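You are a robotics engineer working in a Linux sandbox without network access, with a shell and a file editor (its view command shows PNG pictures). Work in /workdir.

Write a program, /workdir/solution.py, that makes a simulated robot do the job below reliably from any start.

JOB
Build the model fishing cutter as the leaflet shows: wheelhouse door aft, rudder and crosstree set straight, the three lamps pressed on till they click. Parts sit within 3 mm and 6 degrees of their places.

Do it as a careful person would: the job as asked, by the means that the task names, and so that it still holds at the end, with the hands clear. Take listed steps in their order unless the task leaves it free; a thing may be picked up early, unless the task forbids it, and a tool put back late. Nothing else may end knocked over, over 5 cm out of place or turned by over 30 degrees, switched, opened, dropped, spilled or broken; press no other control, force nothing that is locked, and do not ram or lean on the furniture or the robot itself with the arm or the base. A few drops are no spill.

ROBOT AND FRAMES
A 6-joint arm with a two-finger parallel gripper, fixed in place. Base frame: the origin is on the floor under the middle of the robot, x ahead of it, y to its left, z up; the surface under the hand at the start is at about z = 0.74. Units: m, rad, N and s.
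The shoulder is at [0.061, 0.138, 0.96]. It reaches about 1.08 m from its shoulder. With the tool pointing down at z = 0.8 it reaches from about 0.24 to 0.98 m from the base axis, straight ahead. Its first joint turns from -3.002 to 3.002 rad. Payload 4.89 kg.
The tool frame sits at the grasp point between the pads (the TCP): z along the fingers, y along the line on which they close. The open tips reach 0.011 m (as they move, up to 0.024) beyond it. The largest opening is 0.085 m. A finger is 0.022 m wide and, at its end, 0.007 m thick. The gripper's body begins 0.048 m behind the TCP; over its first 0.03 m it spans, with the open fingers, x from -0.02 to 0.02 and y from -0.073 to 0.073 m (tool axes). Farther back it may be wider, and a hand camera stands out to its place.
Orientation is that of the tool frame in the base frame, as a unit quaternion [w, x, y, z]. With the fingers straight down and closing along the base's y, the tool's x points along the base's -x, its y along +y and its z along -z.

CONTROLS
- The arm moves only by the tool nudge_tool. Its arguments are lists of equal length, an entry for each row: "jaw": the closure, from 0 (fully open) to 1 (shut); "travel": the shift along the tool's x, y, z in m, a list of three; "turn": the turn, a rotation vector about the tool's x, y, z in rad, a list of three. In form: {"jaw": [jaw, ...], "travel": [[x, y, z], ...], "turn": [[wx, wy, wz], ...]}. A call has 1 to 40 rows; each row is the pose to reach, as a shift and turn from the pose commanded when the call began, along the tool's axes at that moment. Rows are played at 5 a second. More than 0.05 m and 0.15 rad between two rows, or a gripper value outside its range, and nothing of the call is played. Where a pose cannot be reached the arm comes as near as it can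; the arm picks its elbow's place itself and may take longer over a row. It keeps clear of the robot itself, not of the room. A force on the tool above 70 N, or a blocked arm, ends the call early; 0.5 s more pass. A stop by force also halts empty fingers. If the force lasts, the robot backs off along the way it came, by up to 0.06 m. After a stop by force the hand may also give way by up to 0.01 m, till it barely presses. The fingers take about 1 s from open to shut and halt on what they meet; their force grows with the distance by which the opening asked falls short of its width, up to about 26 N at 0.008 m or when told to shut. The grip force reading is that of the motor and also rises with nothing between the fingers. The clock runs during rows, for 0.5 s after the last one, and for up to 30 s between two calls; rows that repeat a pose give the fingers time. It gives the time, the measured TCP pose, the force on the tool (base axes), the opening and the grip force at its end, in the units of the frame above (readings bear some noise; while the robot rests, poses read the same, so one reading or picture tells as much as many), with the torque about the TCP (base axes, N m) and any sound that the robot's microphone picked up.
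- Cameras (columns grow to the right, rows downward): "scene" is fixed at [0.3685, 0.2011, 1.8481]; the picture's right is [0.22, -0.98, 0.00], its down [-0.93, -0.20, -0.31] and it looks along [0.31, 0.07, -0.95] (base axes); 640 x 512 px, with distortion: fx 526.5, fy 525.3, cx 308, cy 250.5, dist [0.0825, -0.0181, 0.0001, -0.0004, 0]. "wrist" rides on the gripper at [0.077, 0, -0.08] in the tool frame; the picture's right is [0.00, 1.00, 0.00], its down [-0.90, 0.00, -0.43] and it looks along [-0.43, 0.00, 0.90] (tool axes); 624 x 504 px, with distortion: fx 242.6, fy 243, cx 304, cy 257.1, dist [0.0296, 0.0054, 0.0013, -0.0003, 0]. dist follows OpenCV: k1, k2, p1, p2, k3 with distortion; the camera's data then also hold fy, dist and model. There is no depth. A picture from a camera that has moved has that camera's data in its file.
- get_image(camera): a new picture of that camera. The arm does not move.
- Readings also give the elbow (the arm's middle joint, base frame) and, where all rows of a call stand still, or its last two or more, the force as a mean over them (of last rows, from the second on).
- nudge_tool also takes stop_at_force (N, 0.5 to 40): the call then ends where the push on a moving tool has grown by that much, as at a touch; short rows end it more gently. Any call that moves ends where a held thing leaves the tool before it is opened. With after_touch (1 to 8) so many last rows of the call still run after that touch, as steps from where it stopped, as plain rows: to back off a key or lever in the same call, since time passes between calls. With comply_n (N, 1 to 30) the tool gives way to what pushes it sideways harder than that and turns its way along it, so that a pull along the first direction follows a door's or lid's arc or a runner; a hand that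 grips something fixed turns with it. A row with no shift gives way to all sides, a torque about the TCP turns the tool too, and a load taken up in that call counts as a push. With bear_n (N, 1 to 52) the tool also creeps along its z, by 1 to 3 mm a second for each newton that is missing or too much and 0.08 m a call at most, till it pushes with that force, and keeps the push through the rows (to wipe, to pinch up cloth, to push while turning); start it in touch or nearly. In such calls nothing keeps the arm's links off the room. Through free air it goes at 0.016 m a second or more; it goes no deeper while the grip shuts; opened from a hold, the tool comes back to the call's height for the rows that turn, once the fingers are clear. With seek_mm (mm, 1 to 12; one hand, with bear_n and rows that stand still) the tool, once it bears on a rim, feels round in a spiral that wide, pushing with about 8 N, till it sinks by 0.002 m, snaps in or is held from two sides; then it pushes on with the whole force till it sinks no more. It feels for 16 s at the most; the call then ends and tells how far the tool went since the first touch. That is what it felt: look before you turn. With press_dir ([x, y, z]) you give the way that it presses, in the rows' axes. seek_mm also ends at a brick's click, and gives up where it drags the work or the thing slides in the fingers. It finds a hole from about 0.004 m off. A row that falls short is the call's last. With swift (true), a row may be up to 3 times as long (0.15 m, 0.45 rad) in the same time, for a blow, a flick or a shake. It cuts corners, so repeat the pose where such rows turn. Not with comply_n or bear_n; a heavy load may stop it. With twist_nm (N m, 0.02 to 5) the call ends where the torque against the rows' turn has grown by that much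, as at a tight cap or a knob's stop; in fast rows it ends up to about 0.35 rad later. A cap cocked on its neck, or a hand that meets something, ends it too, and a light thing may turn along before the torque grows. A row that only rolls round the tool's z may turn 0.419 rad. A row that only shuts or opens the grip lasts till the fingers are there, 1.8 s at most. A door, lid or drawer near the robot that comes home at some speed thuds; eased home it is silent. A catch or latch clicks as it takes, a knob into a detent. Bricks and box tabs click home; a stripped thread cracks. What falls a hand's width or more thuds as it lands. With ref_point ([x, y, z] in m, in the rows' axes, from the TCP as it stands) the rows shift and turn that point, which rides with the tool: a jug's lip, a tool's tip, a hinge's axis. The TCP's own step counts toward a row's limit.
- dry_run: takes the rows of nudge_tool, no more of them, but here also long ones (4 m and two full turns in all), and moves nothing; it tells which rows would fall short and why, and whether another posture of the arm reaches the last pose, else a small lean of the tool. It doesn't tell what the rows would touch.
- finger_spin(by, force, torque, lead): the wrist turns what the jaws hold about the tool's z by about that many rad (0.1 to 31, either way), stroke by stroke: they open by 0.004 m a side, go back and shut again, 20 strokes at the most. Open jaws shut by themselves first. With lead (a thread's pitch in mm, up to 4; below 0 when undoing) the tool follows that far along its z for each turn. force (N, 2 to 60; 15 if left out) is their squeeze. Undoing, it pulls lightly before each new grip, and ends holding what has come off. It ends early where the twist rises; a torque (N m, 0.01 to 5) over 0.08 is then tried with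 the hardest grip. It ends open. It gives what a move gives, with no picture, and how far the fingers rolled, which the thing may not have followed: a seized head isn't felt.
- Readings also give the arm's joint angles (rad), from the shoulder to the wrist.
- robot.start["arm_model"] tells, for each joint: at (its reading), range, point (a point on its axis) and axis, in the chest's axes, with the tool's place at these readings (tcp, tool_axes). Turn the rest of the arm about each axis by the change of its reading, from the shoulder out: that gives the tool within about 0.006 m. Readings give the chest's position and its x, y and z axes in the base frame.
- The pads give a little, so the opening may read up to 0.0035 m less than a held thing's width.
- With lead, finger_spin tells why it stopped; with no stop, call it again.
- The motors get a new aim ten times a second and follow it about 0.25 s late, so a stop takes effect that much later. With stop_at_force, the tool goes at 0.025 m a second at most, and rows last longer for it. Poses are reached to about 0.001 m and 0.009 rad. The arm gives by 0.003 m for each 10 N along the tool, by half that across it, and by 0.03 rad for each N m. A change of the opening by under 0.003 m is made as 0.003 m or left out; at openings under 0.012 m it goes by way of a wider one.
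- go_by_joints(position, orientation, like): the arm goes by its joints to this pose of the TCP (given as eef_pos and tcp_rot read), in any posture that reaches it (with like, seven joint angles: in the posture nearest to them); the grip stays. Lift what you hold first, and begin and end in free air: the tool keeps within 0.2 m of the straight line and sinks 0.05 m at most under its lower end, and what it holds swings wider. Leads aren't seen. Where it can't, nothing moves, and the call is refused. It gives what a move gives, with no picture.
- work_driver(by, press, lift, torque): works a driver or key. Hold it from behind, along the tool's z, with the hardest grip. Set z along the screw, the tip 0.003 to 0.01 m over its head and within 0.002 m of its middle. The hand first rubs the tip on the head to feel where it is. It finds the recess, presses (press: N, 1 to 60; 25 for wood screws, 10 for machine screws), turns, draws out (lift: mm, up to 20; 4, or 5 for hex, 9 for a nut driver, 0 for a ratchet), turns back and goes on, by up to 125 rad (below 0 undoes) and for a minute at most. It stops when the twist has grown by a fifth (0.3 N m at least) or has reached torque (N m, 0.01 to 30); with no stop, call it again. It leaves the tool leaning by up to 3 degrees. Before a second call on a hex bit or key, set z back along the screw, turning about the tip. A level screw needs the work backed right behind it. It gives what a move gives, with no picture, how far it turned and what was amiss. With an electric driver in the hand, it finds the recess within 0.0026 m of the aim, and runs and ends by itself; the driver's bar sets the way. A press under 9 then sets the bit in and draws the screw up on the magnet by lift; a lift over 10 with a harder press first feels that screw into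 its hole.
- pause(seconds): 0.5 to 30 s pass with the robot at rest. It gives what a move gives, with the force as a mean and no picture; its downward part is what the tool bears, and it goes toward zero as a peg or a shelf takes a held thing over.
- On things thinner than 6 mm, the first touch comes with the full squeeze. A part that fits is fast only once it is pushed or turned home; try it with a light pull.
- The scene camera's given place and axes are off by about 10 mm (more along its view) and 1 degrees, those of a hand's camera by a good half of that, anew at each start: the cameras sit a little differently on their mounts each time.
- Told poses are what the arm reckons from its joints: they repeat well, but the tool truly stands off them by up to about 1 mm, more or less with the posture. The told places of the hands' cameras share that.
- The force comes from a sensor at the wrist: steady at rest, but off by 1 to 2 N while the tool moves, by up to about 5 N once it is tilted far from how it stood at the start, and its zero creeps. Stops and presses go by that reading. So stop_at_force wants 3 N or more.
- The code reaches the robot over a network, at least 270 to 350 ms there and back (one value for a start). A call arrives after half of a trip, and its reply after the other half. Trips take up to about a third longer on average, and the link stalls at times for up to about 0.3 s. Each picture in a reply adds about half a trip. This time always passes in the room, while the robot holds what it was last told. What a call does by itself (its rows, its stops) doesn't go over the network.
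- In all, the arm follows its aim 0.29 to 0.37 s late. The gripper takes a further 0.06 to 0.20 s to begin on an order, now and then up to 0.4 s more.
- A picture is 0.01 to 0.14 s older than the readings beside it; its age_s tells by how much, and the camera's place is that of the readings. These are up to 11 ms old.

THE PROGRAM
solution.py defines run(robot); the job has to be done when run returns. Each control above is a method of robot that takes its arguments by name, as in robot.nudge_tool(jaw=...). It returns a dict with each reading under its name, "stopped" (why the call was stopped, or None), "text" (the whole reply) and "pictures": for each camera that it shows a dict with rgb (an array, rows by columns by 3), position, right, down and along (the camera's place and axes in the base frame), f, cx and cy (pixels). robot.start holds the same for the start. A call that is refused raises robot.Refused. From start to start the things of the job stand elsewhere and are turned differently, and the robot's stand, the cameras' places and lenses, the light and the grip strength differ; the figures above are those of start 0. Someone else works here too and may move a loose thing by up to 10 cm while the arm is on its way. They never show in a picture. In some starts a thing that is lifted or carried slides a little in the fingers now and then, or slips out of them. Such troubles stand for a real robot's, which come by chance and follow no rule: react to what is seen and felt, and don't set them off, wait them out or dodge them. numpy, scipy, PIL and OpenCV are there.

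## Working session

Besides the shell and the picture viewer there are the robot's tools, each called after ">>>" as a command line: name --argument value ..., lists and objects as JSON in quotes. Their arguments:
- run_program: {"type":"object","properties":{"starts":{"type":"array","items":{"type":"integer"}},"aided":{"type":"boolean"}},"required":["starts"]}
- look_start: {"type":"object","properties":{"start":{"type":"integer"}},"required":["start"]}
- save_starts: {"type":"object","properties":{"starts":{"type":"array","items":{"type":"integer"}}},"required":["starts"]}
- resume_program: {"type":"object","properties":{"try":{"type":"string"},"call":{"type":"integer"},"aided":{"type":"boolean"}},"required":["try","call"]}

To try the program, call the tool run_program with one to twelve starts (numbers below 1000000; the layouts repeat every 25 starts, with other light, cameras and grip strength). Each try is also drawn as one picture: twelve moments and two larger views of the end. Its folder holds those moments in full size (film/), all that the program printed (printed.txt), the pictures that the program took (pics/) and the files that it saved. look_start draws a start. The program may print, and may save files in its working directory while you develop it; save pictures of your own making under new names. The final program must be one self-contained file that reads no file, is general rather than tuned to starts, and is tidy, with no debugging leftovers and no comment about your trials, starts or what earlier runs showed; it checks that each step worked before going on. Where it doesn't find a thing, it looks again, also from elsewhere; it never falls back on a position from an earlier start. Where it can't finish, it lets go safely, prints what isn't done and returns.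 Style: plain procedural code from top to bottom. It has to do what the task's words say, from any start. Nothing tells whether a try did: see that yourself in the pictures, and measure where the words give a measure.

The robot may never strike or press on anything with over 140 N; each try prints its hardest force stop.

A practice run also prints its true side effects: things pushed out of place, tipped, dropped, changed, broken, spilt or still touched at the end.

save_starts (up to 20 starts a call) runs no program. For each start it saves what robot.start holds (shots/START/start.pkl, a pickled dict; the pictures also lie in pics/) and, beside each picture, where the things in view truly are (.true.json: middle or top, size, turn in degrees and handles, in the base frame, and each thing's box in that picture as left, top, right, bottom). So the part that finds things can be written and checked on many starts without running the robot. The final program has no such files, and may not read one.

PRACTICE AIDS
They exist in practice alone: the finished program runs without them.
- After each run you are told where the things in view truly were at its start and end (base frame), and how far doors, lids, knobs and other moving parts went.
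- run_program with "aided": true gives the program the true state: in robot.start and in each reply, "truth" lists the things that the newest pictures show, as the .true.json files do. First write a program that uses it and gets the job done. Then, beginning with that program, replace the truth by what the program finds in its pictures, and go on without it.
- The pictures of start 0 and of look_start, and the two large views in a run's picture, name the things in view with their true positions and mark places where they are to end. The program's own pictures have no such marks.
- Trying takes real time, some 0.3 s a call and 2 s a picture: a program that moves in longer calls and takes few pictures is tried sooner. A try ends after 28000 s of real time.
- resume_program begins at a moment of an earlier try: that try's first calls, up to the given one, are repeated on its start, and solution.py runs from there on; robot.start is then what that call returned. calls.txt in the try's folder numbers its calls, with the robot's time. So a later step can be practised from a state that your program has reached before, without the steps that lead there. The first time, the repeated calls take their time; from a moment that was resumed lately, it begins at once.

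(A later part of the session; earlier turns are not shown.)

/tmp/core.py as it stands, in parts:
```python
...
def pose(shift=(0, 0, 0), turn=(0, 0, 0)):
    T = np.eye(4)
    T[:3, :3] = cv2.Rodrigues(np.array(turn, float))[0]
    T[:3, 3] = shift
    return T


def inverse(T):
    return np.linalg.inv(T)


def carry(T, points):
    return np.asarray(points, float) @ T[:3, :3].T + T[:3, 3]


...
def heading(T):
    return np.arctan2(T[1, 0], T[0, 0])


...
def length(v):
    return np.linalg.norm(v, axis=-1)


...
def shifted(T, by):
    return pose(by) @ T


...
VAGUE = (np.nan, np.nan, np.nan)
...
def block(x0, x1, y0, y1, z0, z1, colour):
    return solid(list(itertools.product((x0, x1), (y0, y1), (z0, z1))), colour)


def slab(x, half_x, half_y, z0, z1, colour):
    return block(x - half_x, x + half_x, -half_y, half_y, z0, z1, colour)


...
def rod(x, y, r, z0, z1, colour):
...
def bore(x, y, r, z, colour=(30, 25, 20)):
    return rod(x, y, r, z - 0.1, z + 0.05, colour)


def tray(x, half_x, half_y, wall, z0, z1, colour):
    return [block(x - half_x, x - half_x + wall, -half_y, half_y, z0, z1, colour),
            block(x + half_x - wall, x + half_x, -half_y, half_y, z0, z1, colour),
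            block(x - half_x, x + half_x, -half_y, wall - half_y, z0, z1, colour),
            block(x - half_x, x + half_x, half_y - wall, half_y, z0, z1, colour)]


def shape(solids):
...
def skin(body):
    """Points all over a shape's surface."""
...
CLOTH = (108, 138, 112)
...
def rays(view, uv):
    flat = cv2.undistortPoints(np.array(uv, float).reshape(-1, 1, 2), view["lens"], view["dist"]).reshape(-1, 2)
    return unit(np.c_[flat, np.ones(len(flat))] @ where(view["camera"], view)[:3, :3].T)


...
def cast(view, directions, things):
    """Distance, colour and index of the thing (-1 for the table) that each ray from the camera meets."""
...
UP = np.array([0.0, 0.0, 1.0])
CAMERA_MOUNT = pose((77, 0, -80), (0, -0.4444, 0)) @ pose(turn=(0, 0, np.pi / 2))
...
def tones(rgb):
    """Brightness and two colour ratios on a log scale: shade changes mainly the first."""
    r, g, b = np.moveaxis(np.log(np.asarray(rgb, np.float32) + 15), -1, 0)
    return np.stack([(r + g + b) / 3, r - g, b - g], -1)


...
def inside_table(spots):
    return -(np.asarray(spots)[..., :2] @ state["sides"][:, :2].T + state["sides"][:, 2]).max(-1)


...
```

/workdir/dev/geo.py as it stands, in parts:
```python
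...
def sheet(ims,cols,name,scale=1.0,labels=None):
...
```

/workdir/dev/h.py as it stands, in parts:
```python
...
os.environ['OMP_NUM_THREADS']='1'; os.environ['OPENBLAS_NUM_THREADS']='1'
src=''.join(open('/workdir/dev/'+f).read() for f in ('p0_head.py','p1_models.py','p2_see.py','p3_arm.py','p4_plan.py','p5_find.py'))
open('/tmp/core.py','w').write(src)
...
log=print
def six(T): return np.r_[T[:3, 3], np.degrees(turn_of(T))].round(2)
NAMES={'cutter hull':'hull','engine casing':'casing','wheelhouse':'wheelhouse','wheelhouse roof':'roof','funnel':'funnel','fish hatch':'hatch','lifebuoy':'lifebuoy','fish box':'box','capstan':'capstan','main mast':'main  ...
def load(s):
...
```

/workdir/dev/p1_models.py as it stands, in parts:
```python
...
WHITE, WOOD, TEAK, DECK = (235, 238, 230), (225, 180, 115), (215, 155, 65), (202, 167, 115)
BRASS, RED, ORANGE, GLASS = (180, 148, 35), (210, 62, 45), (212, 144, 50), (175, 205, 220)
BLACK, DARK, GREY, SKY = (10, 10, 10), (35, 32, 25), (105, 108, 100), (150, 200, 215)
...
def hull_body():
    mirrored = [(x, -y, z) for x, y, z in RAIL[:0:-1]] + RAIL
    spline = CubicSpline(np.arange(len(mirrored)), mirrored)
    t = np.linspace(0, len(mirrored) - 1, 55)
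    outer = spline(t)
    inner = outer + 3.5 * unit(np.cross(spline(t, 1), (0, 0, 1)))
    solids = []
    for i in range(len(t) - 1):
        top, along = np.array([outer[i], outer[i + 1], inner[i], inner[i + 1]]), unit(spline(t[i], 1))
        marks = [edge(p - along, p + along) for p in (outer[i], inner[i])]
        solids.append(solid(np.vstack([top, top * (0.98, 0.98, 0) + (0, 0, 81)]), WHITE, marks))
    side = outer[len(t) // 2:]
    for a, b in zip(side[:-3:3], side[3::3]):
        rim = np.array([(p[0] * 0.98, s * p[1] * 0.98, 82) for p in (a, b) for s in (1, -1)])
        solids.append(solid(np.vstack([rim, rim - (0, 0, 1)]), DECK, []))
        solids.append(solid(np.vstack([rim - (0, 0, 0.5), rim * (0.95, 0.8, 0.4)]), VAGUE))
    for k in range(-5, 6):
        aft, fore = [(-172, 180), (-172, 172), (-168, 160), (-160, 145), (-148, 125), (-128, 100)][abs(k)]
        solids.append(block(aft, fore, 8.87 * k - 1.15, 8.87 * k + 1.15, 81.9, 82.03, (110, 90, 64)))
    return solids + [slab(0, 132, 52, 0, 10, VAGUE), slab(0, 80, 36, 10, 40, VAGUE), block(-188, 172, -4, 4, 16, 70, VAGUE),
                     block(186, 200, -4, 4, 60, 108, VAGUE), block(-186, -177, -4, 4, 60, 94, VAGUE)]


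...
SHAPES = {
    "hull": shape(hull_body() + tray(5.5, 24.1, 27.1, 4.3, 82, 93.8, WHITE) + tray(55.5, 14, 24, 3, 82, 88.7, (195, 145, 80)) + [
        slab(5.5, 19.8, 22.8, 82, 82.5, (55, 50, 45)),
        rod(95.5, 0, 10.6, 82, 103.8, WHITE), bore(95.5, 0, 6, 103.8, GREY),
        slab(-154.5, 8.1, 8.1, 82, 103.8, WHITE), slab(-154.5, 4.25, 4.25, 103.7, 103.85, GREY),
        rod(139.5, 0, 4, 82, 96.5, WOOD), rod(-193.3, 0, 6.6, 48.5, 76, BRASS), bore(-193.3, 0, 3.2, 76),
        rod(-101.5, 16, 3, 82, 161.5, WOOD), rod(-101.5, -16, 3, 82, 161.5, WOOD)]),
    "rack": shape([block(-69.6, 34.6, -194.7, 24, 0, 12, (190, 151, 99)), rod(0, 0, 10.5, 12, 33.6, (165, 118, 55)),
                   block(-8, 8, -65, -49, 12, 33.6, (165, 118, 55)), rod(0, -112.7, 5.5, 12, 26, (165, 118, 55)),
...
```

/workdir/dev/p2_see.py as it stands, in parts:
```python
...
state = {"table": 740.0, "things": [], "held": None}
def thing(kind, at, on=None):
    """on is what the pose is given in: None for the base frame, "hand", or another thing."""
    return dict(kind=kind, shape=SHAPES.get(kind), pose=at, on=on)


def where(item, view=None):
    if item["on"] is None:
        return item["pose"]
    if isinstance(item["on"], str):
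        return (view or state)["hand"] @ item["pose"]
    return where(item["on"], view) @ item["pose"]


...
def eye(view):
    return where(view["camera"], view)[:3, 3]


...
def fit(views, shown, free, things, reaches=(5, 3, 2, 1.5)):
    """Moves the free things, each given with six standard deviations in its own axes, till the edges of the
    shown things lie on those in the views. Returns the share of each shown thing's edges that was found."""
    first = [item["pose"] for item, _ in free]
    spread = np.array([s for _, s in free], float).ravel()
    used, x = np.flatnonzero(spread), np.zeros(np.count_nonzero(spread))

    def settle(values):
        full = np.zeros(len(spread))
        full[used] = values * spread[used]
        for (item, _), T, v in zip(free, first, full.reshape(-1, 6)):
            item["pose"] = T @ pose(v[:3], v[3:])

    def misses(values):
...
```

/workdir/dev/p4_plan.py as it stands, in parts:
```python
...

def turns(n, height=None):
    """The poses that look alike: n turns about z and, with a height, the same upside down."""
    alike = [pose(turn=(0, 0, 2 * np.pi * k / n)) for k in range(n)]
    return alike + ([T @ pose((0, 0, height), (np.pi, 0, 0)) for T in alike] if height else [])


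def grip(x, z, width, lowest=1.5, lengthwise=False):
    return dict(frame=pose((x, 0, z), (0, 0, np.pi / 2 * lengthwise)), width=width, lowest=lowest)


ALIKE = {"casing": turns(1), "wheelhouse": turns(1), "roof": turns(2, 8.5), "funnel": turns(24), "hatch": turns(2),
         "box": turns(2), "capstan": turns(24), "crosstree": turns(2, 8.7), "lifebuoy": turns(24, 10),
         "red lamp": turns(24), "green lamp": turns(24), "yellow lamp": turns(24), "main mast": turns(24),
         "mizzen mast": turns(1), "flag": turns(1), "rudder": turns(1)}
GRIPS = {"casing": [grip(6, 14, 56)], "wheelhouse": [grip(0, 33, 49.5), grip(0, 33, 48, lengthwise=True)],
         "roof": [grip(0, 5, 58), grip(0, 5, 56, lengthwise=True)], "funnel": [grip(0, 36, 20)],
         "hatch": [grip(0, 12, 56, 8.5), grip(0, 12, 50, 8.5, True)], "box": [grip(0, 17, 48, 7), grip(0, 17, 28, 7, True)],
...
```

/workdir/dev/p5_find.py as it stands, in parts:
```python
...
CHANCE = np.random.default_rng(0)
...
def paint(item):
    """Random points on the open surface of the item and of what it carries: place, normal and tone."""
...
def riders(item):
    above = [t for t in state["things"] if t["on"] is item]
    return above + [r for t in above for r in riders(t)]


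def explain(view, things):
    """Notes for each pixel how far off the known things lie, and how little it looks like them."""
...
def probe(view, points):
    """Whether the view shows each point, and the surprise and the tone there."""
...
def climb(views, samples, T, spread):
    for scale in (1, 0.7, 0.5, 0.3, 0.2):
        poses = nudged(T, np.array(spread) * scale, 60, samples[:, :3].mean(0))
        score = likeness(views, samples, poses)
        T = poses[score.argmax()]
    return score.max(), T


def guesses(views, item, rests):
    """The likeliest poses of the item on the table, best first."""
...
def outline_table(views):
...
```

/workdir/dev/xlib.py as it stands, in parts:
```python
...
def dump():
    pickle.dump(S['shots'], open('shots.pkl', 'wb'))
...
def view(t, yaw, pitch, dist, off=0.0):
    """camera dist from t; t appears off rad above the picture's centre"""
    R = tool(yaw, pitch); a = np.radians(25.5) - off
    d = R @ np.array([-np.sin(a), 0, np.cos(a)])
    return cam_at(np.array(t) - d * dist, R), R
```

```bash
cd /workdir/dev; python - <<'EOF'
s=open('p2_see.py').read()
s=s.replace('''    """Moves the free things, each given with six standard deviations in its own axes, till the edges of the
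    shown things lie on those in the views. Returns the share of each shown thing's edges that was found."""
    first = [item["pose"] for item, _ in free]
''','''    """Moves the free things, each given with six standard deviations in the axes of what it is on, till the edges
    of the shown things lie on those in the views. Returns the share of each shown thing's edges that was found."""
    first = [(item["pose"], carry(item["pose"], item["shape"]["middle"])) for item, _ in free]
''').replace('''        for (item, _), T, v in zip(free, first, full.reshape(-1, 6)):
            item["pose"] = T @ pose(v[:3], v[3:])
''','''        for (item, _), (T, middle), v in zip(free, first, full.reshape(-1, 6)):
            item["pose"] = pose(middle + v[:3], v[3:]) @ shifted(T, -middle)
''').replace("shape=SHAPES.get(kind)","shape=SHAPES[kind]")
open('p2_see.py','w').write(s)
s=open('p1_models.py').read()
s=s.replace('''    for k in range(-5, 6):
        aft, fore = [(-172, 180), (-172, 172), (-168, 160), (-160, 145), (-148, 125), (-128, 100)][abs(k)]
        solids.append(block(aft, fore, 8.87 * k - 1.15, 8.87 * k + 1.15, 81.9, 82.03, (110, 90, 64)))
    return solids + [slab(0, 132, 52, 0, 10, VAGUE), slab(0, 80, 36, 10, 40, VAGUE), block(-188, 172, -4, 4, 16, 70, VAGUE),
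                     block(186, 200, -4, 4, 60, 108, VAGUE), block(-186, -177, -4, 4, 60, 94, VAGUE)]
''','''    solids += [slab(0, 132, 52, 0, 10, VAGUE), slab(0, 80, 36, 10, 40, VAGUE), block(-188, 172, -4, 4, 16, 70, VAGUE),
               block(186, 200, -4, 4, 60, 108, VAGUE), block(-186, -177, -4, 4, 60, 94, VAGUE)]
    return solids + tray(5.5, 24.1, 27.1, 4.3, 82, 93.8, WHITE) + tray(55.5, 14, 24, 3, 82, 88.7, (195, 145, 80)) + [
        slab(5.5, 19.8, 22.8, 82, 82.5, (55, 50, 45)),
        rod(95.5, 0, 10.6, 82, 103.8, WHITE), bore(95.5, 0, 6, 103.8, GREY),
        slab(-154.5, 8.1, 8.1, 82, 103.8, WHITE), slab(-154.5, 4.25, 4.25, 103.7, 103.85, GREY),
        rod(139.5, 0, 4, 82, 96.5, WOOD), rod(-193.3, 0, 6.6, 48.5, 76, BRASS), bore(-193.3, 0, 3.2, 76),
        rod(-101.5, 16, 3, 82, 161.5, WOOD), rod(-101.5, -16, 3, 82, 161.5, WOOD)]


def deck_seams():
    ends = [(-172, 180), (-172, 172), (-168, 160), (-160, 145), (-148, 125), (-128, 100)]
    return [block(*ends[abs(k)], 8.87 * k - 1.15, 8.87 * k + 1.15, 81.9, 82.03, (110, 90, 64)) for k in range(-5, 6)]
''')
a=s.index('    "hull": shape('); b=s.index('    "rack": shape(')
s=s[:a]+'''    "camera": shape([slab(0, 5, 5, -5, 5, VAGUE)]),
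    "plain hull": shape(hull_body()), "hull": shape(hull_body() + deck_seams()),
'''+s[b:]
s+='''

def turns(n, height=None):
    """The poses that look alike: n turns about z and, with a height, the same upside down."""
    alike = [pose(turn=(0, 0, 2 * np.pi * k / n)) for k in range(n)]
    return alike + ([T @ pose((0, 0, height), (np.pi, 0, 0)) for T in alike] if height else [])


ALIKE = {kind: turns(1) for kind in SHAPES}
ALIKE.update({kind: turns(24) for kind in ("funnel", "capstan", "main mast", "red lamp", "green lamp", "yellow lamp")})
ALIKE.update(roof=turns(2, 8.5), hatch=turns(2), box=turns(2), crosstree=turns(2, 8.7), lifebuoy=turns(24, 10))
RACKED = {"main mast": pose((0, 0, 12)), "mizzen mast": pose((0, -57, 12), (0, -0.025, 0)),
          "flag": pose((0, -112.8, 26), (0, -0.044, 0)), "rudder": pose((0, -169.7, 71), (0, -0.045, 0))}
LOOSE = ["casing", "wheelhouse", "roof", "hatch", "box", "box", "crosstree", "lifebuoy", "funnel", "capstan",
         "red lamp", "green lamp", "yellow lamp"]
'''
open('p1_models.py','w').write(s)
s=open('p4_plan.py').read()
a=s.index('def turns('); b=s.index('def grip(')
s=s[:a]+s[b:]
a=s.index('ALIKE = {'); b=s.index('GRIPS = {')
s=s[:a]+s[b:]
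open('p4_plan.py','w').write(s)
EOF
cat >> p5_find.py <<'EOF'


def rests(kind):
    """The ways in which a part can lie on a flat top at height 0."""
    body, downs = SHAPES[kind], []
    planes, middle = ConvexHull(body["corners"]).equations, skin(body).mean(0)
    heights = -(planes[:, :3] @ middle + planes[:, 3])
    feet = middle + planes[:, :3] * heights[:, None]
    for i in np.argsort(heights):
        steady = np.max(planes[:, :3] @ feet[i] + planes[:, 3]) < 1e-3 and heights[i] < 45
        if steady and all(down @ S[:3, :3] @ planes[i, :3] < 0.94 for down in downs for S in ALIKE[kind]):
            downs.append(planes[i, :3])
    lying = [pose(turn=Rotation.align_vectors([-UP], [down])[0].as_rotvec()) for down in downs]
    return [shifted(T, -UP * carry(T, body["corners"])[:, 2].min()) for T in lying]


def best_views(views, item, count):
    """The views that show the item largest."""
    points = carry(where(item), CHANCE.permutation(skin(item["shape"]))[:60])
    size = [probe(v, points)[0].mean() / length(points.mean(0) - eye(v)) for v in views]
    return [views[i] for i in np.argsort(size)[::-1][:count]]


def locate(item, views, ways):
    """Looks for a thing that is not among the known ones, and adds it to them if it shows."""
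    body, samples, best = item["shape"], paint(item)[:400], (0, 0, None)
    found = guesses(views, item, ways)
    for score, T in found[:4]:
        middle = carry(T, body["middle"])
        for turn in turns(4) if score > found[0][0] - 0.2 else []:
            score, item["pose"] = climb(views, samples, pose(middle) @ turn @ shifted(T, -middle), (3, 3, 0, 0, 0, 0.15))
            if score > found[0][0] - 0.2:
                shown = [item] + riders(item)
                share = np.mean(fit(best_views(views, item, 3), shown, [(item, (5, 5, 0, 0, 0, 0.2))], state["things"] + [item], (5, 3, 2, 1.5)))
                log("      ", item["kind"], round(score, 2), round(share, 2), six(item["pose"])) if VERBOSE else 0  # DEV
                best = max(best, (score + share, share, item["pose"]), key=lambda b: b[0])
    if best[2] is not None:
        item["pose"] = best[2]
    return best
EOF
cat >> h.py <<'EOF'
VERBOSE=False
EOF
cat > t5.py <<'EOF'
exec(open('h.py').read())
for s in map(int,sys.argv[1:]):
    views,start=load(s)
    outline_table(views[:7])
    for v in views: explain(v,[])
    hull=thing('plain hull',np.eye(4))
    T0=guesses(views[:7],hull,[np.eye(4)])[0][1]
    tr=[t for t in start['truth'] if t['name']=='cutter hull'][0]
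    print(s,tr['centre'],tr['yaw'])
    res=[]; samples=paint(hull)[:400]
    free=[(state['camera'],(8,6,12,.012,.012,.012)),(hull,(15,15,1,0,0,.1))]
    for turn in turns(2)*4:
        t0=time.time()
        state['camera']['pose']=CAMERA_MOUNT
        sc,hull['pose']=climb(views[7:],samples,T0@turn,(15,15,0,0,0,0.1)); P=hull['pose']
        sh=fit(views[7:],[hull],free,[hull],(24,20,16,12,10,8,6,4,3,2))
        print('   ',round(sc,2),six(P),np.round(sh,2),six(hull['pose']),round(time.time()-t0,1))
        res.append((sh[0],hull['pose'],state['camera']['pose']))
    _,hull['pose'],state['camera']['pose']=max(res,key=lambda r:r[0]); hull['shape']=SHAPES['hull']
    sh=fit(views,[hull],free,[hull],(3,2,1.5,1.5))
    print('  all',np.round(sh,2),six(hull['pose']),six(inverse(CAMERA_MOUNT)@state['camera']['pose']))
    pickle.dump((hull['pose'],state['camera']['pose']),open('/tmp/cal%d.pkl'%s,'wb'))
EOF
python t5.py 0 1 2 3 4 5 > /tmp/a.txt & python t5.py 6 7 8 9 10 11 > /tmp/b.txt; wait; cat /tmp/a.txt /tmp/b.txt | python -c "
import sys,re
for l in sys.stdin:
    if l.startswith('    '): print(re.findall(r'\] \[(0?\.\d+)\]',l)[0],end=' ')
    else: print(l.rstrip())"; python -c "
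exec(open('h.py').read())
for k in LOOSE+list(RACKED): print(k,[r[2].round(2).tolist() for r in rests(k)])"
```

```text
0 [0.755, 0.38, 0.821] 176.0
0.7 0.38 0.7 0.37 0.7 0.36 0.7 0.37   all [0.84] [753.51 380.81 740.09   0.     0.   176.38] [-1.03 -1.05 -3.27  0.12 -0.15  0.14]
1 [0.538, -0.611, 0.821] -136.0
0.75 0.38 0.75 0.37 0.75 0.34 0.75 0.32   all [0.86] [ 538.29 -609.49  740.75   -0.     -0.   -135.81] [ 1.99 -2.45  6.53 -0.32  0.45 -0.08]
2 [0.477, -0.639, 0.821] -31.0
0.7 0.43 0.7 0.4 0.7 0.39 0.7 0.39   all [0.85] [ 477.91 -638.58  739.8     0.      0.    -31.12] [-2.5  -5.39 -1.95 -0.26  0.03  0.39]
3 [0.47, -0.603, 0.821] -135.0
0.69 0.21 0.69 0.2 0.69 0.35 0.69 0.22   all [0.82] [ 471.29 -602.91  740.94   -0.     -0.   -134.67] [ -3.82  -3.16 -18.23   0.19   0.4   -0.37]
4 [0.523, -0.58, 0.821] 29.0
0.76 0.47 0.76 0.42 0.76 0.46 0.76 0.47   all [0.88] [ 522.76 -581.46  740.33    0.      0.     28.79] [-3.32 -0.34 -5.65  0.15  0.07  0.29]
5 [0.432, -0.659, 0.821] -133.0
0.27 0.37 0.4 0.37 0.26 0.66 0.27 0.36   all [0.86] [ 430.81 -658.47  740.01   -0.     -0.   -133.22] [ 8.62 -9.   -0.97 -0.11 -0.19 -0.58]
6 [0.396, -0.691, 0.821] -139.0
0.37 0.74 0.37 0.74 0.37 0.74 0.37 0.74   all [0.85] [ 396.95 -692.02  739.84   -0.     -0.   -138.93] [ 2.87 -3.53 -2.32 -0.14  0.42  0.19]
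7 [0.446, -0.641, 0.821] -138.0
0.4 0.77 0.37 0.77 0.25 0.77 0.34 0.77   all [0.86] [ 445.03 -640.79  739.95   -0.     -0.   -137.72] [ 2.08 -4.9   6.16 -0.09  0.12 -0.33]
8 [0.457, -0.638, 0.821] 43.0
0.69 0.35 0.69 0.36 0.69 0.36 0.69 0.36   all [0.83] [ 456.61 -637.78  740.51    0.      0.     42.7 ] [ 0.07 -0.39  9.86  0.28 -0.53 -0.21]
9 [0.456, -0.619, 0.821] -135.0
0.69 0.37 0.69 0.37 0.69 0.37 0.69 0.37   all [0.82] [ 453.35 -619.11  739.77   -0.     -0.   -134.97] [ 2.23  4.46 -6.4   0.42  0.11  0.29]
10 [0.409, -0.69, 0.821] -137.0
0.73 0.4 0.73 0.4 0.73 0.4 0.73 0.41   all [0.84] [ 406.87 -690.49  739.93   -0.     -0.   -136.9 ] [-3.26 -3.16  3.76 -0.24 -0.06 -0.42]
11 [0.713, -0.132, 0.821] -90.0
0.74 0.32 0.75 0.32 0.74 0.31 0.75 0.33   all [0.85] [ 713.11 -133.62  739.29    0.      0.    -89.82] [-1.63  0.6  17.63  0.14  0.37  0.6 ]
casing [[0.0, 0.0, 1.0, 0.0], [0.23, 0.0, -0.97, 31.05], [0.0, 0.61, -0.79, 32.96], [0.0, -0.61, -0.79, 32.96], [0.0, 1.0, 0.0, 28.0], [0.0, -1.0, 0.0, 28.0], [-0.8, 0.0, -0.6, 51.98]]
wheelhouse [[-0.0, 0.0, -1.0, 40.25], [0.0, 0.0, 1.0, 0.0], [-1.0, 0.0, 0.0, 24.2], [0.0, 1.0, 0.0, 25.1], [0.0, -1.0, 0.0, 25.1], [1.0, 0.0, 0.0, 24.2]]
roof [[0.0, 0.0, 1.0, 0.1], [1.0, 0.0, 0.0, 28.0], [0.0, 1.0, 0.0, 29.0]]
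hatch [[0.0, 0.0, 1.0, 0.0], [0.59, 0.0, -0.81, 27.21], [0.0, 0.53, -0.85, 28.0], [-0.0, 0.0, -1.0, 29.6], [0.28, 0.28, -0.92, 29.24], [0.28, -0.28, -0.92, 29.24], [1.0, 0.0, 0.0, 25.0], [0.0, 1.0, 0.0, 28.0]]
box [[-0.0, 0.0, -1.0, 23.0], [0.0, 0.0, 1.0, 0.0], [1.0, 0.0, 0.0, 14.0], [0.78, 0.0, 0.63, 8.14], [0.0, 1.0, 0.0, 24.0]]
box [[-0.0, 0.0, -1.0, 23.0], [0.0, 0.0, 1.0, 0.0], [1.0, 0.0, 0.0, 14.0], [0.78, 0.0, 0.63, 8.14], [0.0, 1.0, 0.0, 24.0]]
crosstree [[0.0, 0.0, 1.0, 0.1], [1.0, 0.0, 0.0, 7.1], [0.0, 1.0, 0.0, 34.0]]
lifebuoy [[0.0, 0.0, 1.0, 0.0]]
funnel [[-0.26, 0.97, -0.0, 9.51], [-0.0, 0.0, -1.0, 48.05], [0.0, 0.0, 1.0, 0.0]]
capstan [[-0.71, 0.71, 0.0, 11.59], [0.0, 0.0, 1.0, 0.0], [-0.0, 0.0, -1.0, 25.05]]
red lamp [[-0.26, 0.97, 0.0, 7.05], [-0.0, 0.0, -1.0, 23.3], [0.0, 0.0, 1.0, 0.1]]
green lamp [[-0.26, 0.97, 0.0, 7.05], [-0.0, 0.0, -1.0, 23.3], [0.0, 0.0, 1.0, 0.1]]
yellow lamp [[-0.26, 0.97, 0.0, 7.05], [-0.0, 0.0, -1.0, 23.3], [0.0, 0.0, 1.0, 0.1]]
main mast [[0.26, 0.97, 0.0, 5.55]]
mizzen mast [[0.05, 1.0, 0.0, 5.79], [0.05, -1.0, 0.0, 5.79], [0.77, 0.0, -0.64, 88.28]]
flag [[0.13, 0.99, -0.0, 6.94], [0.13, -0.99, -0.0, 6.94], [0.11, 0.03, 0.99, 0.78], [-0.02, 0.0, -1.0, 30.86], [1.0, 0.0, 0.0, 42.7]]
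rudder [[0.0, 1.0, 0.05, 5.79], [0.0, -1.0, 0.05, 5.79], [0.92, 0.0, -0.4, 31.79], [-1.0, 0.0, 0.08, 4.49], [-0.0, 0.0, -1.0, 19.3], [0.0, 0.0, 1.0, 54.3]]
```

```bash
cd /workdir/dev; cat >> p5_find.py <<'EOF'


def calibrate(views, guess):
    """Finds the hull's pose and the camera's true seat on the hand from views at several rolls of the hand."""
    hull, camera, best = thing("plain hull", guess), state["camera"], (0, None, None)
    samples = paint(hull)[:400]
    for turn in turns(2) * 3:
        camera["pose"] = CAMERA_MOUNT
        seen = [climb([view], samples, guess @ turn, (20, 20, 0, 0, 0, 0.1))[1] for view in views]
        slopes = np.vstack([np.c_[np.eye(2), -view["hand"][:2, :2]] for view in views])
        x, y, dx, dy = np.linalg.lstsq(slopes, np.concatenate([T[:2, 3] for T in seen]), rcond=None)[0]
        hull["pose"] = pose((x, y, state["table"]), (0, 0, np.angle(sum(np.exp(1j * heading(T)) for T in seen))))
        camera["pose"] = shifted(CAMERA_MOUNT, (dx, dy, 0))
        free = [(camera, (8, 6, 12, 0.012, 0.012, 0.012)), (hull, (15, 15, 1, 0, 0, 0.1))]
        share = fit(views, [hull], free, [hull], (24, 20, 16, 12, 10, 8, 6, 4, 3, 2))[0]
        log("  calibrate", round(share, 2), np.round([dx, dy]))  # DEV
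        best = max(best, (share, hull["pose"], camera["pose"]), key=lambda b: b[0])
        if share > 0.6 and not VERBOSE:  # DEV
            break  # DEV
    camera["pose"] = best[2]
    return best[:2]
EOF
cat > t5.py <<'EOF'
exec(open('h.py').read())
VERBOSE=True
def log(*a): print(a[1],end=' ')
N0=CAMERA_MOUNT
for s in map(int,sys.argv[1:]):
    views,start=load(s); H,C=pickle.load(open('/tmp/cal%d.pkl'%s,'rb'))
    for k in range(3):
        CAMERA_MOUNT=N0 if k==0 else C@pose(CHANCE.normal(size=3)*(7,7,14),CHANCE.normal(size=3)*0.012)
        state['camera']['pose']=CAMERA_MOUNT
        outline_table(views[:7])
        for v in views: explain(v,[])
        T0=guesses(views[:7],thing('hull',np.eye(4)),[np.eye(4)])[0][1]
        sh,T=calibrate(views[7:],T0)
        print(s,six(inverse(C)@CAMERA_MOUNT),six(inverse(H)@T))
    CAMERA_MOUNT=N0
EOF
python t5.py 0 1 2 3 4 5 > /tmp/a.txt & python t5.py 6 7 8 9 10 11 > /tmp/b.txt; wait; cat /tmp/a.txt /tmp/b.txt
```

```text
0.7 0.41 0.7 0.4 0.7 0.42 0 [ 1.04  1.06  3.26 -0.12  0.15 -0.14] [-0.01  0.02  0.07  0.    0.   -0.15]
0.7 0.42 0.7 0.27 0.7 0.38 0 [ 7.17 10.24  7.49  1.06 -0.15  0.4 ] [-0.01  0.02  0.07  0.    0.   -0.2 ]
0.67 0.25 0.69 0.27 0.58 0.28 0 [-0.13 -3.81 23.9  -0.13 -0.32  0.24] [-0.06  0.01  0.04  0.    0.   -0.34]
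0.37 0.75 0.35 0.75 0.44 0.75 1 [-1.94  2.48 -6.53  0.32 -0.45  0.08] [-0.06  0.01 -0.04  0.    0.   -0.08]
0.75 0.36 0.75 0.43 0.75 0.36 1 [ 4.17  4.07 -3.1  -0.91 -0.06 -0.04] [-0.06  0.01 -0.04  0.    0.   -0.09]
0.28 0.75 0.33 0.45 0.39 0.45 1 [-9.09 -0.71 16.85  0.22 -0.81 -0.08] [-0.06  0.01 -0.04  0.    0.   -0.09]
0.7 0.4 0.7 0.41 0.7 0.43 2 [ 2.53  5.36  1.98  0.26 -0.03 -0.39] [ 0.07 -0.02  0.    0.    0.   -0.14]
0.7 0.33 0.7 0.42 0.7 0.33 2 [ -7.11   5.77 -11.63  -0.79  -0.13   1.12] [ 0.06 -0.03 -0.    0.    0.   -0.28]
0.7 0.3 0.7 0.36 0.7 0.36 2 [-8.56  1.65 -5.18  0.24 -0.46 -0.06] [ 0.06 -0.02 -0.    0.    0.   -0.16]
0.69 0.38 0.69 0.38 0.69 0.41 3 [ 3.68  3.25 18.24 -0.19 -0.4   0.37] [-0.07 -0.07 -0.    0.    0.   -0.27]
0.35 0.69 0.36 0.69 0.36 0.7 3 [-2.78  6.2  28.46  0.09 -1.49  0.42] [-0.07 -0.07 -0.01  0.    0.   -0.3 ]
0.39 0.69 0.38 0.69 0.36 0.69 3 [ 6.47  0.79  9.02 -0.21  0.7  -0.86] [-0.07 -0.07 -0.01  0.    0.   -0.15]
0.76 0.45 0.76 0.43 0.76 0.36 4 [ 3.31  0.33  5.66 -0.15 -0.07 -0.29] [ 0.04  0.05 -0.11  0.    0.   -0.3 ]
0.76 0.46 0.76 0.45 0.76 0.36 4 [ 0.9  -7.37 -2.44  0.35 -0.07 -0.69] [ 0.04  0.05 -0.1   0.    0.   -0.29]
0.76 0.31 0.76 0.45 0.76 0.34 4 [-0.11  8.58  2.2  -0.3   0.6  -0.24] [ 0.03  0.05 -0.1   0.    0.   -0.29]
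0.77 0.45 0.77 0.4 0.77 0.46 5 [-8.71  8.91  1.01  0.11  0.19  0.58] [-0.03  0.02  0.03  0.    0.    0.23]
0.77 0.42 0.77 0.47 0.77 0.45 5 [-1.32  4.76  5.4  -0.34  0.1   0.99] [-0.03  0.02  0.03  0.    0.    0.2 ]
0.77 0.46 0.77 0.43 0.77 0.45 5 [-2.42  8.31  4.97 -0.52 -1.    1.29] [-0.03  0.02  0.03  0.    0.    0.14]
0.74 0.42 0.74 0.38 0.74 0.41 6 [-2.87  3.53  2.31  0.14 -0.42 -0.19] [-0.06  0.04 -0.04  0.    0.    0.06]
0.34 0.74 0.29 0.74 0.35 0.74 6 [  3.77 -12.08 -23.12   0.76   0.15  -0.18] [-0.06  0.04 -0.03  0.    0.    0.07]
0.74 0.4 0.74 0.42 0.74 0.41 6 [ 6.71  2.45 -0.72 -0.91 -0.05  0.83] [-0.06  0.04 -0.06  0.    0.   -0.  ]
0.77 0.34 0.77 0.39 0.77 0.31 7 [-2.1   4.89 -6.16  0.09 -0.12  0.33] [-0.02  0.02 -0.04  0.    0.   -0.22]
0.35 0.77 0.39 0.77 0.36 0.77 7 [ 0.34  3.31 19.28 -0.96  0.98  0.5 ] [-0.01  0.02 -0.05  0.    0.   -0.21]
0.35 0.25 0.29 0.29 0.31 0.26 7 [ -0.22  -0.41 -35.17  -0.97   0.27   0.72] [ 0.81 -0.4   0.6   0.    0.    2.22]
0.69 0.32 0.69 0.31 0.69 0.34 8 [-0.16  0.34 -9.86 -0.28  0.53  0.21] [ 0.03  0.   -0.04  0.    0.    0.04]
0.69 0.36 0.69 0.36 0.69 0.42 8 [ 0.74  8.76  7.96 -1.33  0.23  0.5 ] [ 0.03 -0.   -0.05  0.    0.    0.03]
0.41 0.69 0.34 0.69 0.33 0.69 8 [-10.7    1.89 -11.49  -0.37   0.39  -0.74] [ 0.02 -0.   -0.04  0.    0.    0.08]
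0.69 0.39 0.69 0.4 0.69 0.39 9 [-2.26 -4.41  6.43 -0.42 -0.11 -0.29] [-0.06  0.01 -0.01  0.    0.   -0.14]
0.69 0.34 0.69 0.35 0.69 0.36 9 [-2.38  7.46 -9.81 -0.67 -0.09  1.05] [-0.07  0.01 -0.01  0.    0.   -0.26]
0.69 0.32 0.69 0.35 0.69 0.31 9 [ 2.4   6.36 -8.16  0.95 -0.2  -0.5 ] [-0.07  0.01  0.01  0.    0.   -0.12]
0.73 0.36 0.73 0.4 0.73 0.38 10 [ 3.23  3.2  -3.75  0.24  0.06  0.42] [-0.06 -0.01  0.02  0.    0.   -0.01]
0.73 0.39 0.73 0.38 0.73 0.38 10 [ 2.05 -8.66  4.07 -0.4   0.24  0.9 ] [-0.06 -0.01  0.01  0.    0.   -0.03]
0.73 0.37 0.73 0.38 0.73 0.37 10 [-7.    4.28  4.55 -1.31 -1.28 -0.33] [-0.06 -0.01 -0.    0.    0.   -0.02]
0.75 0.31 0.74 0.32 0.75 0.32 11 [  1.74  -0.66 -17.62  -0.14  -0.37  -0.6 ] [-0.05  0.06 -0.11  0.    0.   -0.12]
0.75 0.36 0.75 0.37 0.74 0.35 11 [ 6.31  6.04 17.13  0.25  0.16  0.36] [-0.05  0.06 -0.11  0.    0.   -0.14]
0.74 0.37 0.74 0.36 0.74 0.37 11 [-2.65 -8.08 15.4   0.02 -1.04 -1.89] [-0.05  0.06 -0.12  0.    0.   -0.08]
```

```bash
cd /workdir/dev; cat > t7.py <<'EOF'
exec(open('h.py').read())
s=int(sys.argv[1])
views,start=load(s); H,state['camera']['pose']=pickle.load(open('/tmp/cal%d.pkl'%s,'rb'))
state['table']=H[2,3]; state['things']=[thing('hull',H)]
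outline_table(views); ims=[]
for v in views[2:5]: explain(v,state['things'])
ims=[v['raw'] for v in views[2:5]]+[np.dstack([np.nan_to_num(v['surprise'],nan=0)*255]*2+[np.nan_to_num(v['surprise'],nan=.5)*255]).astype('u1') for v in views[2:5]]
sheet(ims,3,'a.png')
EOF
python t7.py 1
```

```text
(no output)
```

View /workdir/v/a.png

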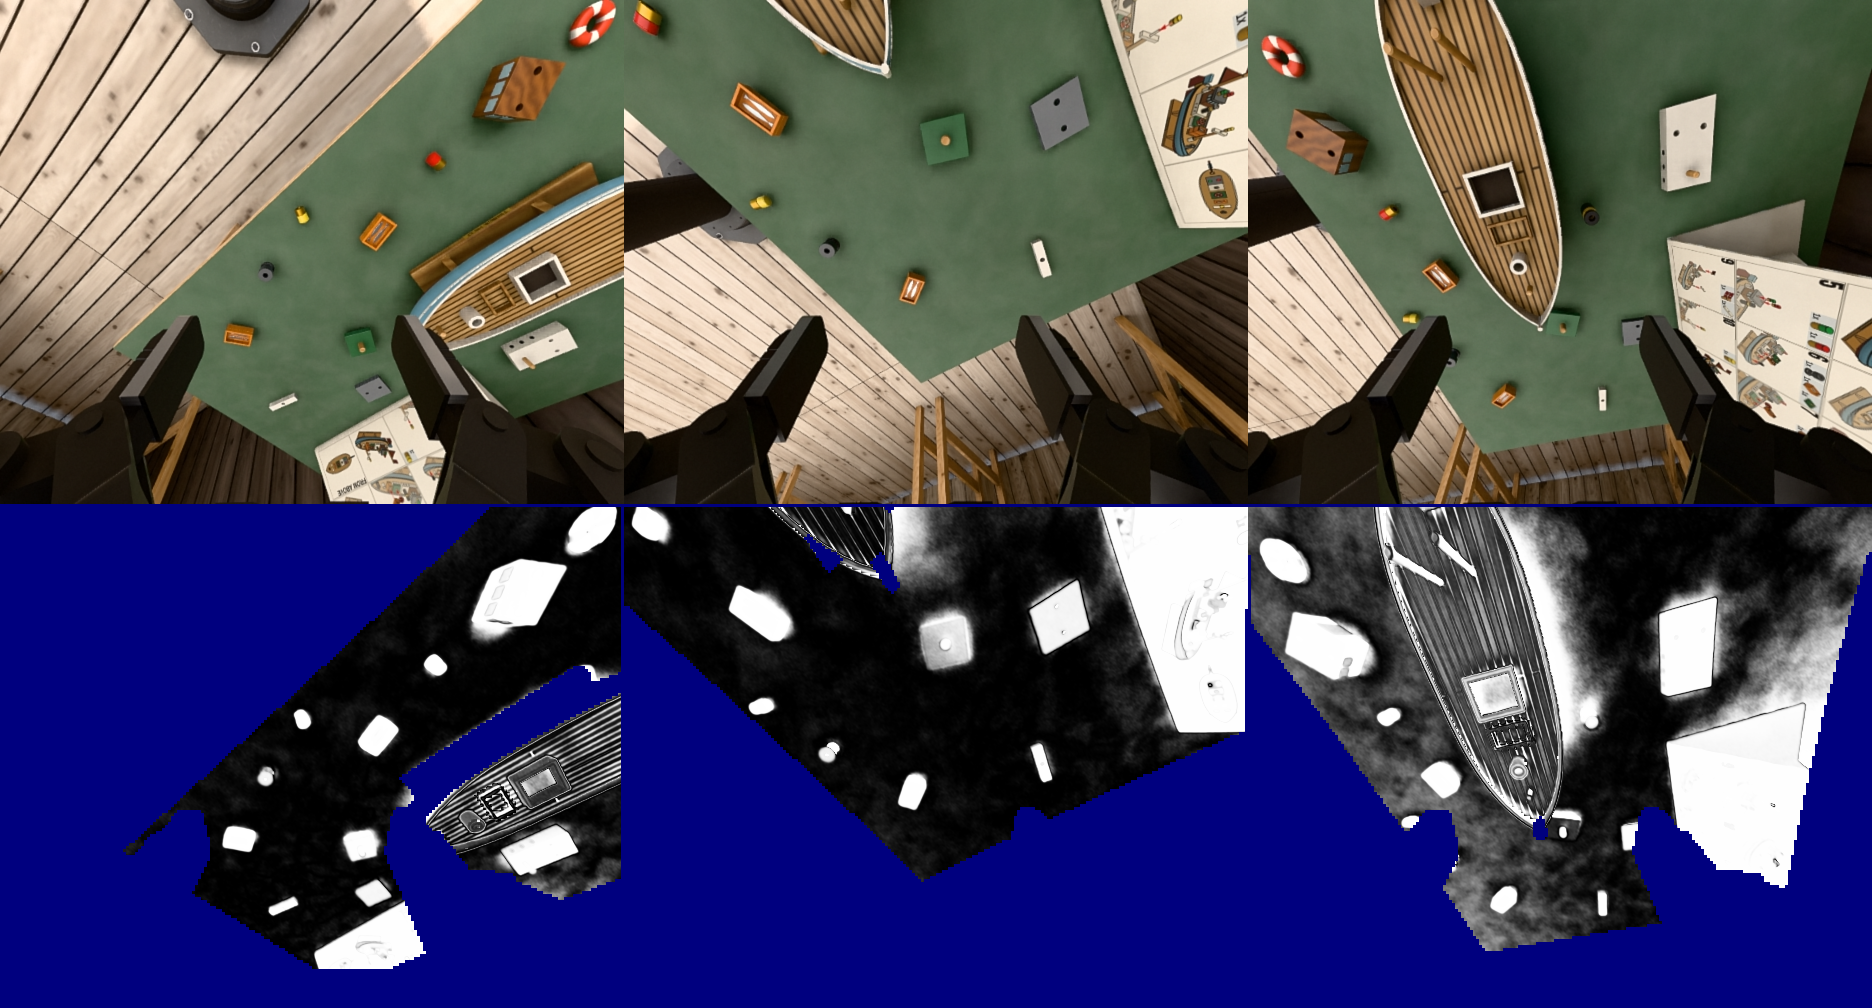

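```bash
cd /workdir/dev; cat > t8.py <<'EOF'
exec(open('h.py').read())
from collections import defaultdict
acc=defaultdict(list); cl=[]
for s in range(12):
    views,start=load(s); H,state['camera']['pose']=pickle.load(open('/tmp/cal%d.pkl'%s,'rb'))
    state['table']=H[2,3]; outline_table(views)
    W=[thing(k,T) for k,T in pickle.load(open('/tmp/world%d.pkl'%s,'rb'))]
    good=[]
    for t in W:
        m=carry(t['pose'],t['shape']['middle'])
        tr=[length(np.array(u['centre'][:2])*1000-m[:2]) for u in start['truth'] if NAMES.get(u['name'])==t['kind']]
        if t['kind'] in('hull','rack','yellow lamp','green lamp') or (tr and min(tr)<8): good.append(t)
    ids=[]
    for t in good:
        b=dict(t['shape']); n=len(b['colours']); cols=[]
        for c in b['colours']:
            if np.isnan(c[0]): cols.append((np.nan,)*3); continue
            key=(t['kind'],tuple(c))
            if key not in ids: ids.append(key)
            cols.append((1,ids.index(key)+1,1e6))
        b['colours']=np.array(cols,float); t['shape']=b
    for v in views:
        grid=np.stack(np.meshgrid(np.arange(0,624,2),np.arange(0,504,2)),-1); d=rays(v,grid)
        depth,col,owner=cast(v,d,good+v['fingers'])
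        lab=np.where(owner<0,0,np.nan_to_num(col[:,1]/col[:,0],nan=-1).round()).reshape(grid.shape[:2]).astype('f4')
        up=(col[:,0]>0.93).reshape(lab.shape)
        pure=cv2.erode(lab,np.ones((2,2)))==cv2.dilate(lab,np.ones((2,2)))
        rgb=v['rgb'][::2,::2]
        for i,key in enumerate(ids):
            for u in (True,False):
                m=pure&(lab==i+1)&(up==u)
                if m.sum()>5: acc[key+(u,)].append(np.median(rgb[m],0))
        spots=eye(v)[:2]+d[:,:2]*depth[:,None]
        m=(lab==0)&(inside_table(spots).reshape(lab.shape)>10)&(rgb[...,1]>1.08*rgb[...,0])
        cl.append(tones(cv2.blur(rgb,(2,2))[m][::7])-tones(CLOTH))
cl=np.vstack(cl); print(tones(CLOTH))
for l in np.arange(-1.4,0.4,0.2):
    m=abs(cl[:,0]-l)<0.1
    if m.sum()>10: print(round(l,1),m.sum(),np.median(cl[m,1:],0),cl[m,1:].std(0))
for k in sorted(acc):
    a=np.array(acc[k]); t=tones(a)-tones(k[1])
    print(k[0],np.array(k[1]).astype(int),'up' if k[2] else 'side',len(a),np.median(a,0).round(),np.median(t,0),t.std(0))
EOF
python t8.py 2>&1 | grep -v Warn
```

```text
[ 4.8956 -0.2183 -0.1863]
-1.4 888 [-0.2641 -0.5515] [0.196  0.1424]
-1.2 1398 [-0.2479 -0.4659] [0.1943 0.1374]
-1.0 2321 [-0.1901 -0.3617] [0.154 0.131]
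-0.8 4807 [-0.1454 -0.2649] [0.1151 0.1003]
-0.6 11274 [-0.1093 -0.1788] [0.0828 0.0682]
-0.4 27234 [-0.0696 -0.106 ] [0.0641 0.0527]
-0.2 118404 [-0.0325 -0.0419] [0.038  0.0318]
-0.0 298735 [0.0021 0.0021] [0.0243 0.0208]
0.2 129434 [0.0316 0.0387] [0.0231 0.0188]
box [212 144  50] side 112 [167.  95.   8.] [-0.5457  0.1405 -0.655 ] [0.1933 0.0546 0.2675]
box [212 144  50] up 110 [253. 168.  86.] [0.2327 0.0169 0.3603] [0.1778 0.0621 0.2457]
capstan [10 10 10] up 14 [2. 5. 6.] [-0.2482 -0.0495  0.0479] [0.1558 0.0901 0.0895]
capstan [55 65 68] side 13 [12. 20. 13.] [-1.0329 -0.1191 -0.2556] [0.1614 0.1127 0.162 ]
capstan [70 80 82] side 8 [26. 34. 26.] [-0.7534 -0.098  -0.1783] [0.206  0.0887 0.0937]
capstan [70 80 82] up 7 [46. 51. 53.] [-0.3496  0.0426 -0.0343] [0.3975 0.0764 0.1146]
capstan [ 98 108 112] side 40 [40. 51. 47.] [-0.6553 -0.0519 -0.1   ] [0.3029 0.0773 0.1347]
capstan [ 98 108 112] up 64 [133. 139. 146.] [0.2417 0.0507 0.0147] [0.2073 0.0264 0.0281]
casing [105 108 100] up 2 [60. 54. 43.] [-0.5928  0.1109 -0.1003] [0.1637 0.0407 0.0459]
casing [225 180 115] side 19 [204. 158. 104.] [-0.1116  0.0178  0.0336] [0.1091 0.0476 0.1009]
casing [225 180 115] up 8 [274. 222. 168.] [ 0.2443 -0.003   0.1241] [0.0788 0.0359 0.0488]
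casing [235 238 230] side 45 [174. 175. 166.] [-0.2868  0.0189 -0.006 ] [0.2518 0.0248 0.0714]
casing [235 238 230] up 48 [313. 310. 313.] [0.2694 0.0241 0.0429] [0.0757 0.0212 0.0177]
crosstree [235 238 230] side 13 [174. 177. 170.] [-0.2833 -0.0022 -0.0064] [0.1097 0.0163 0.0213]
crosstree [235 238 230] up 19 [309. 314. 319.] [0.2884 0.005  0.035 ] [0.0851 0.0215 0.0239]
flag [205 160 100] side 56 [168. 117.  54.] [-0.3336  0.0908 -0.2513] [0.2322 0.0483 0.2195]
flag [205 160 100] up 57 [260. 199. 137.] [0.2244 0.0117 0.0891] [0.1058 0.0288 0.0449]
flag [210  62  45] side 33 [176.  32.  14.] [-0.5266  0.1618 -0.1095] [0.2203 0.3419 0.3714]
flag [210  62  45] up 10 [208.  69.  49.] [ 0.0602 -0.1142 -0.0152] [0.1309 0.1308 0.1119]
flag [235 238 230] side 9 [130.  92.  48.] [-0.9082  0.3761 -0.5409] [0.4056 0.0911 0.2838]
funnel [10 10 10] up 22 [14.  7.  1.] [-0.152   0.197  -0.3372] [0.2201 0.1031 0.2297]
funnel [35 32 25] side 85 [ 8. 16.  2.] [-0.6808 -0.358  -0.417 ] [0.2152 0.1295 0.1616]
funnel [52 55 54] side 48 [23. 23.  8.] [-0.7814  0.0103 -0.4859] [0.3195 0.0892 0.211 ]
funnel [52 55 54] up 84 [90. 91. 94.] [0.4351 0.0448 0.02  ] [0.375  0.0316 0.0514]
funnel [260 220  37] side 35 [155. 129.  12.] [-0.5204  0.013  -0.1559] [0.1522 0.0304 0.2016]
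green lamp [ 45 185  88] side 33 [ 16. 129.  54.] [-0.4996 -0.3341 -0.1105] [0.2026 0.3156 0.1118]
green lamp [ 45 185  88] up 49 [ 61. 212. 104.] [0.179  0.1017 0.06  ] [0.2519 0.4088 0.1059]
green lamp [75 35  5] side 1 [ 7. 10.  0.] [-0.7898 -0.7176  0.3945] [0. 0. 0.]
green lamp [180 148  35] side 20 [108.  86.   5.] [-0.6096 -0.0075 -0.4553] [0.1628 0.0704 0.1968]
green lamp [180 148  35] up 48 [241. 200.  69.] [0.3508 0.0063 0.2434] [0.3586 0.102  0.3462]
hatch [ 72 128  88] side 7 [11. 66. 25.] [-0.9044 -0.63   -0.3697] [0.3767 0.2061 0.2217]
hatch [ 72 128  88] up 13 [ 85. 138.  98.] [0.0905 0.0877 0.0296] [0.1693 0.112  0.0808]
hatch [225 180 115] side 5 [141. 102.  33.] [-0.6447  0.0575 -0.4869] [0.183  0.0301 0.1907]
hatch [225 180 115] up 6 [265. 207. 144.] [ 0.1585 -0.0045  0.0781] [0.0802 0.0316 0.032 ]
hull [55 50 45] up 103 [53. 43. 34.] [-0.1157  0.0898 -0.0962] [0.0746 0.0358 0.0405]
hull [105 108 100] up 78 [81. 74. 62.] [-0.322   0.0996 -0.077 ] [0.3332 0.0635 0.1374]
hull [110  90  64] up 30 [134. 101.  64.] [ 0.0906  0.0686 -0.0727] [0.1938 0.0353 0.0829]
hull [180 148  35] side 38 [85. 77.  4.] [-0.7082 -0.0848 -0.3882] [0.0732 0.0658 0.1476]
hull [180 148  35] up 7 [163. 130.  20.] [-0.1927  0.0261 -0.0761] [0.5163 0.0522 0.3258]
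hull [195 145  80] side 76 [121.  77.  23.] [-0.6258  0.0885 -0.31  ] [0.2588 0.051  0.2698]
hull [195 145  80] up 96 [204. 157. 100.] [ 0.0947 -0.027   0.1378] [0.1204 0.0258 0.0815]
hull [202 167 115] up 124 [215. 171. 116.] [ 0.034   0.0418 -0.0018] [0.107 0.02  0.046]
hull [225 180 115] side 105 [163. 115.  48.] [-0.4859  0.1048 -0.238 ] [0.2492 0.0515 0.2149]
hull [225 180 115] up 71 [263. 208. 147.] [0.1692 0.0109 0.0917] [0.0741 0.0269 0.0346]
hull [235 238 230] side 125 [154. 141. 130.] [-0.4718  0.0913 -0.0499] [0.2358 0.1025 0.118 ]
hull [235 238 230] up 124 [292. 290. 292.] [0.2077 0.0213 0.0332] [0.0974 0.0192 0.0225]
lifebuoy [210  62  45] side 26 [212.  71.  35.] [-0.0262 -0.0585 -0.2596] [0.2083 0.114  0.228 ]
lifebuoy [210  62  45] up 45 [297. 124. 101.] [ 0.5207 -0.2581  0.0736] [0.1751 0.1208 0.1004]
lifebuoy [235 238 230] side 9 [234. 222. 217.] [-0.0299  0.0553  0.0382] [0.1256 0.0374 0.0192]
lifebuoy [235 238 230] up 20 [318. 300. 304.] [0.2472 0.0568 0.0495] [0.0951 0.0449 0.0174]
main mast [215 155  65] side 61 [159. 105.  23.] [-0.4678  0.066  -0.4031] [0.1912 0.0302 0.2009]
main mast [215 155  65] up 4 [190. 144.  87.] [ 0.0029 -0.0553  0.3126] [0.0816 0.0621 0.12  ]
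main mast [290 295 285] side 45 [246. 239. 234.] [-0.1874  0.0313  0.006 ] [0.1831 0.0208 0.0303]
main mast [290 295 285] up 11 [314. 316. 321.] [0.0866 0.0276 0.0491] [0.0684 0.0174 0.0183]
mizzen mast [215 155  65] side 68 [170. 113.  26.] [-0.3925  0.0613 -0.3443] [0.2158 0.0401 0.1969]
mizzen mast [215 155  65] up 31 [212. 150.  79.] [ 0.0126 -0.0023  0.1772] [0.1512 0.0417 0.1263]
mizzen mast [222 110  55] side 56 [177.  78.  31.] [-0.3177  0.0939 -0.1311] [0.4399 0.0626 0.1823]
mizzen mast [225 180 115] side 7 [129.  95.  53.] [-0.5494  0.1057 -0.0864] [0.3734 0.0796 0.3018]
mizzen mast [225 180 115] up 1 [82. 48.  5.] [-1.3033  0.2209 -0.7521] [0. 0. 0.]
rack [125  80  25] side 51 [133.  86.  22.] [ 0.016  -0.0312 -0.2004] [0.2892 0.0605 0.2528]
rack [165 118  55] side 77 [118.  75.  13.] [-0.5347  0.0852 -0.4983] [0.1709 0.0322 0.1404]
rack [165 118  55] up 60 [149. 104.  43.] [-0.1335  0.0179 -0.0515] [0.1243 0.021  0.1123]
rack [190 151  99] side 81 [123.  89.  26.] [-0.63    0.0844 -0.5367] [0.2376 0.0356 0.2424]
rack [190 151  99] up 90 [195. 142.  80.] [-0.0674  0.072  -0.1297] [0.1122 0.0256 0.0802]
red lamp [180 148  35] side 24 [106.  84.   4.] [-0.6276  0.0115 -0.3898] [0.1291 0.0801 0.1686]
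red lamp [180 148  35] up 55 [260. 212.  87.] [0.4709 0.0316 0.3553] [0.306  0.0491 0.2874]
red lamp [220  67  50] side 33 [151.  29.   5.] [-0.7141  0.2675 -0.5095] [0.1348 0.1693 0.1335]
red lamp [220  67  50] up 59 [266.  86.  69.] [ 0.2348 -0.0444  0.0573] [0.2277 0.2124 0.1574]
roof [10 10 10] up 1 [ 9. 15. 10.] [ 0.0424 -0.2514 -0.2014] [0. 0. 0.]
roof [140 150 156] side 58 [51. 59. 60.] [-0.8168 -0.0602 -0.0267] [0.325  0.067  0.1006]
roof [140 150 156] up 76 [175. 180. 194.] [0.1918 0.0331 0.039 ] [0.118  0.0164 0.0181]
rudder [115  35  15] side 51 [81. 27.  3.] [-0.3404 -0.0401 -0.1759] [0.3361 0.1204 0.1284]
rudder [150 200 215] side 46 [103. 149. 183.] [-0.2598 -0.0652  0.0862] [0.4155 0.1092 0.1301]
rudder [150 200 215] up 46 [182. 251. 293.] [ 0.2333 -0.0223  0.1098] [0.0971 0.0273 0.0281]
wheelhouse [54 27  5] up 8 [45. 15.  0.] [-0.2609  0.1716  0.0347] [0.2423 0.1613 0.3493]
wheelhouse [152 100  48] side 71 [85. 52.  6.] [-0.7187  0.0088 -0.4935] [0.2117 0.0628 0.2003]
wheelhouse [152 100  48] up 72 [210. 154. 120.] [ 0.4916 -0.0684  0.3895] [0.2265 0.0706 0.2417]
wheelhouse [175 205 220] side 41 [105. 127. 132.] [-0.448  -0.0564 -0.0443] [0.2943 0.0821 0.0582]
wheelhouse [175 205 220] up 1 [116. 120. 116.] [-0.4819  0.1161 -0.0981] [0. 0. 0.]
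wheelhouse [235 238 230] side 29 [161. 158. 160.] [-0.3521  0.026   0.0059] [0.2565 0.0243 0.0708]
yellow lamp [180 148  35] side 26 [106.  83.   4.] [-0.677   0.0068 -0.4567] [0.2113 0.0677 0.2801]
yellow lamp [180 148  35] up 64 [258. 210.  82.] [0.4508 0.0173 0.3432] [0.2857 0.0306 0.2925]
yellow lamp [225 215  60] side 37 [188. 164.  29.] [-0.3251  0.0469 -0.2919] [0.2318 0.0275 0.2667]
yellow lamp [225 215  60] up 75 [299. 270. 121.] [0.3421 0.0539 0.3681] [0.1054 0.0255 0.1393]
```

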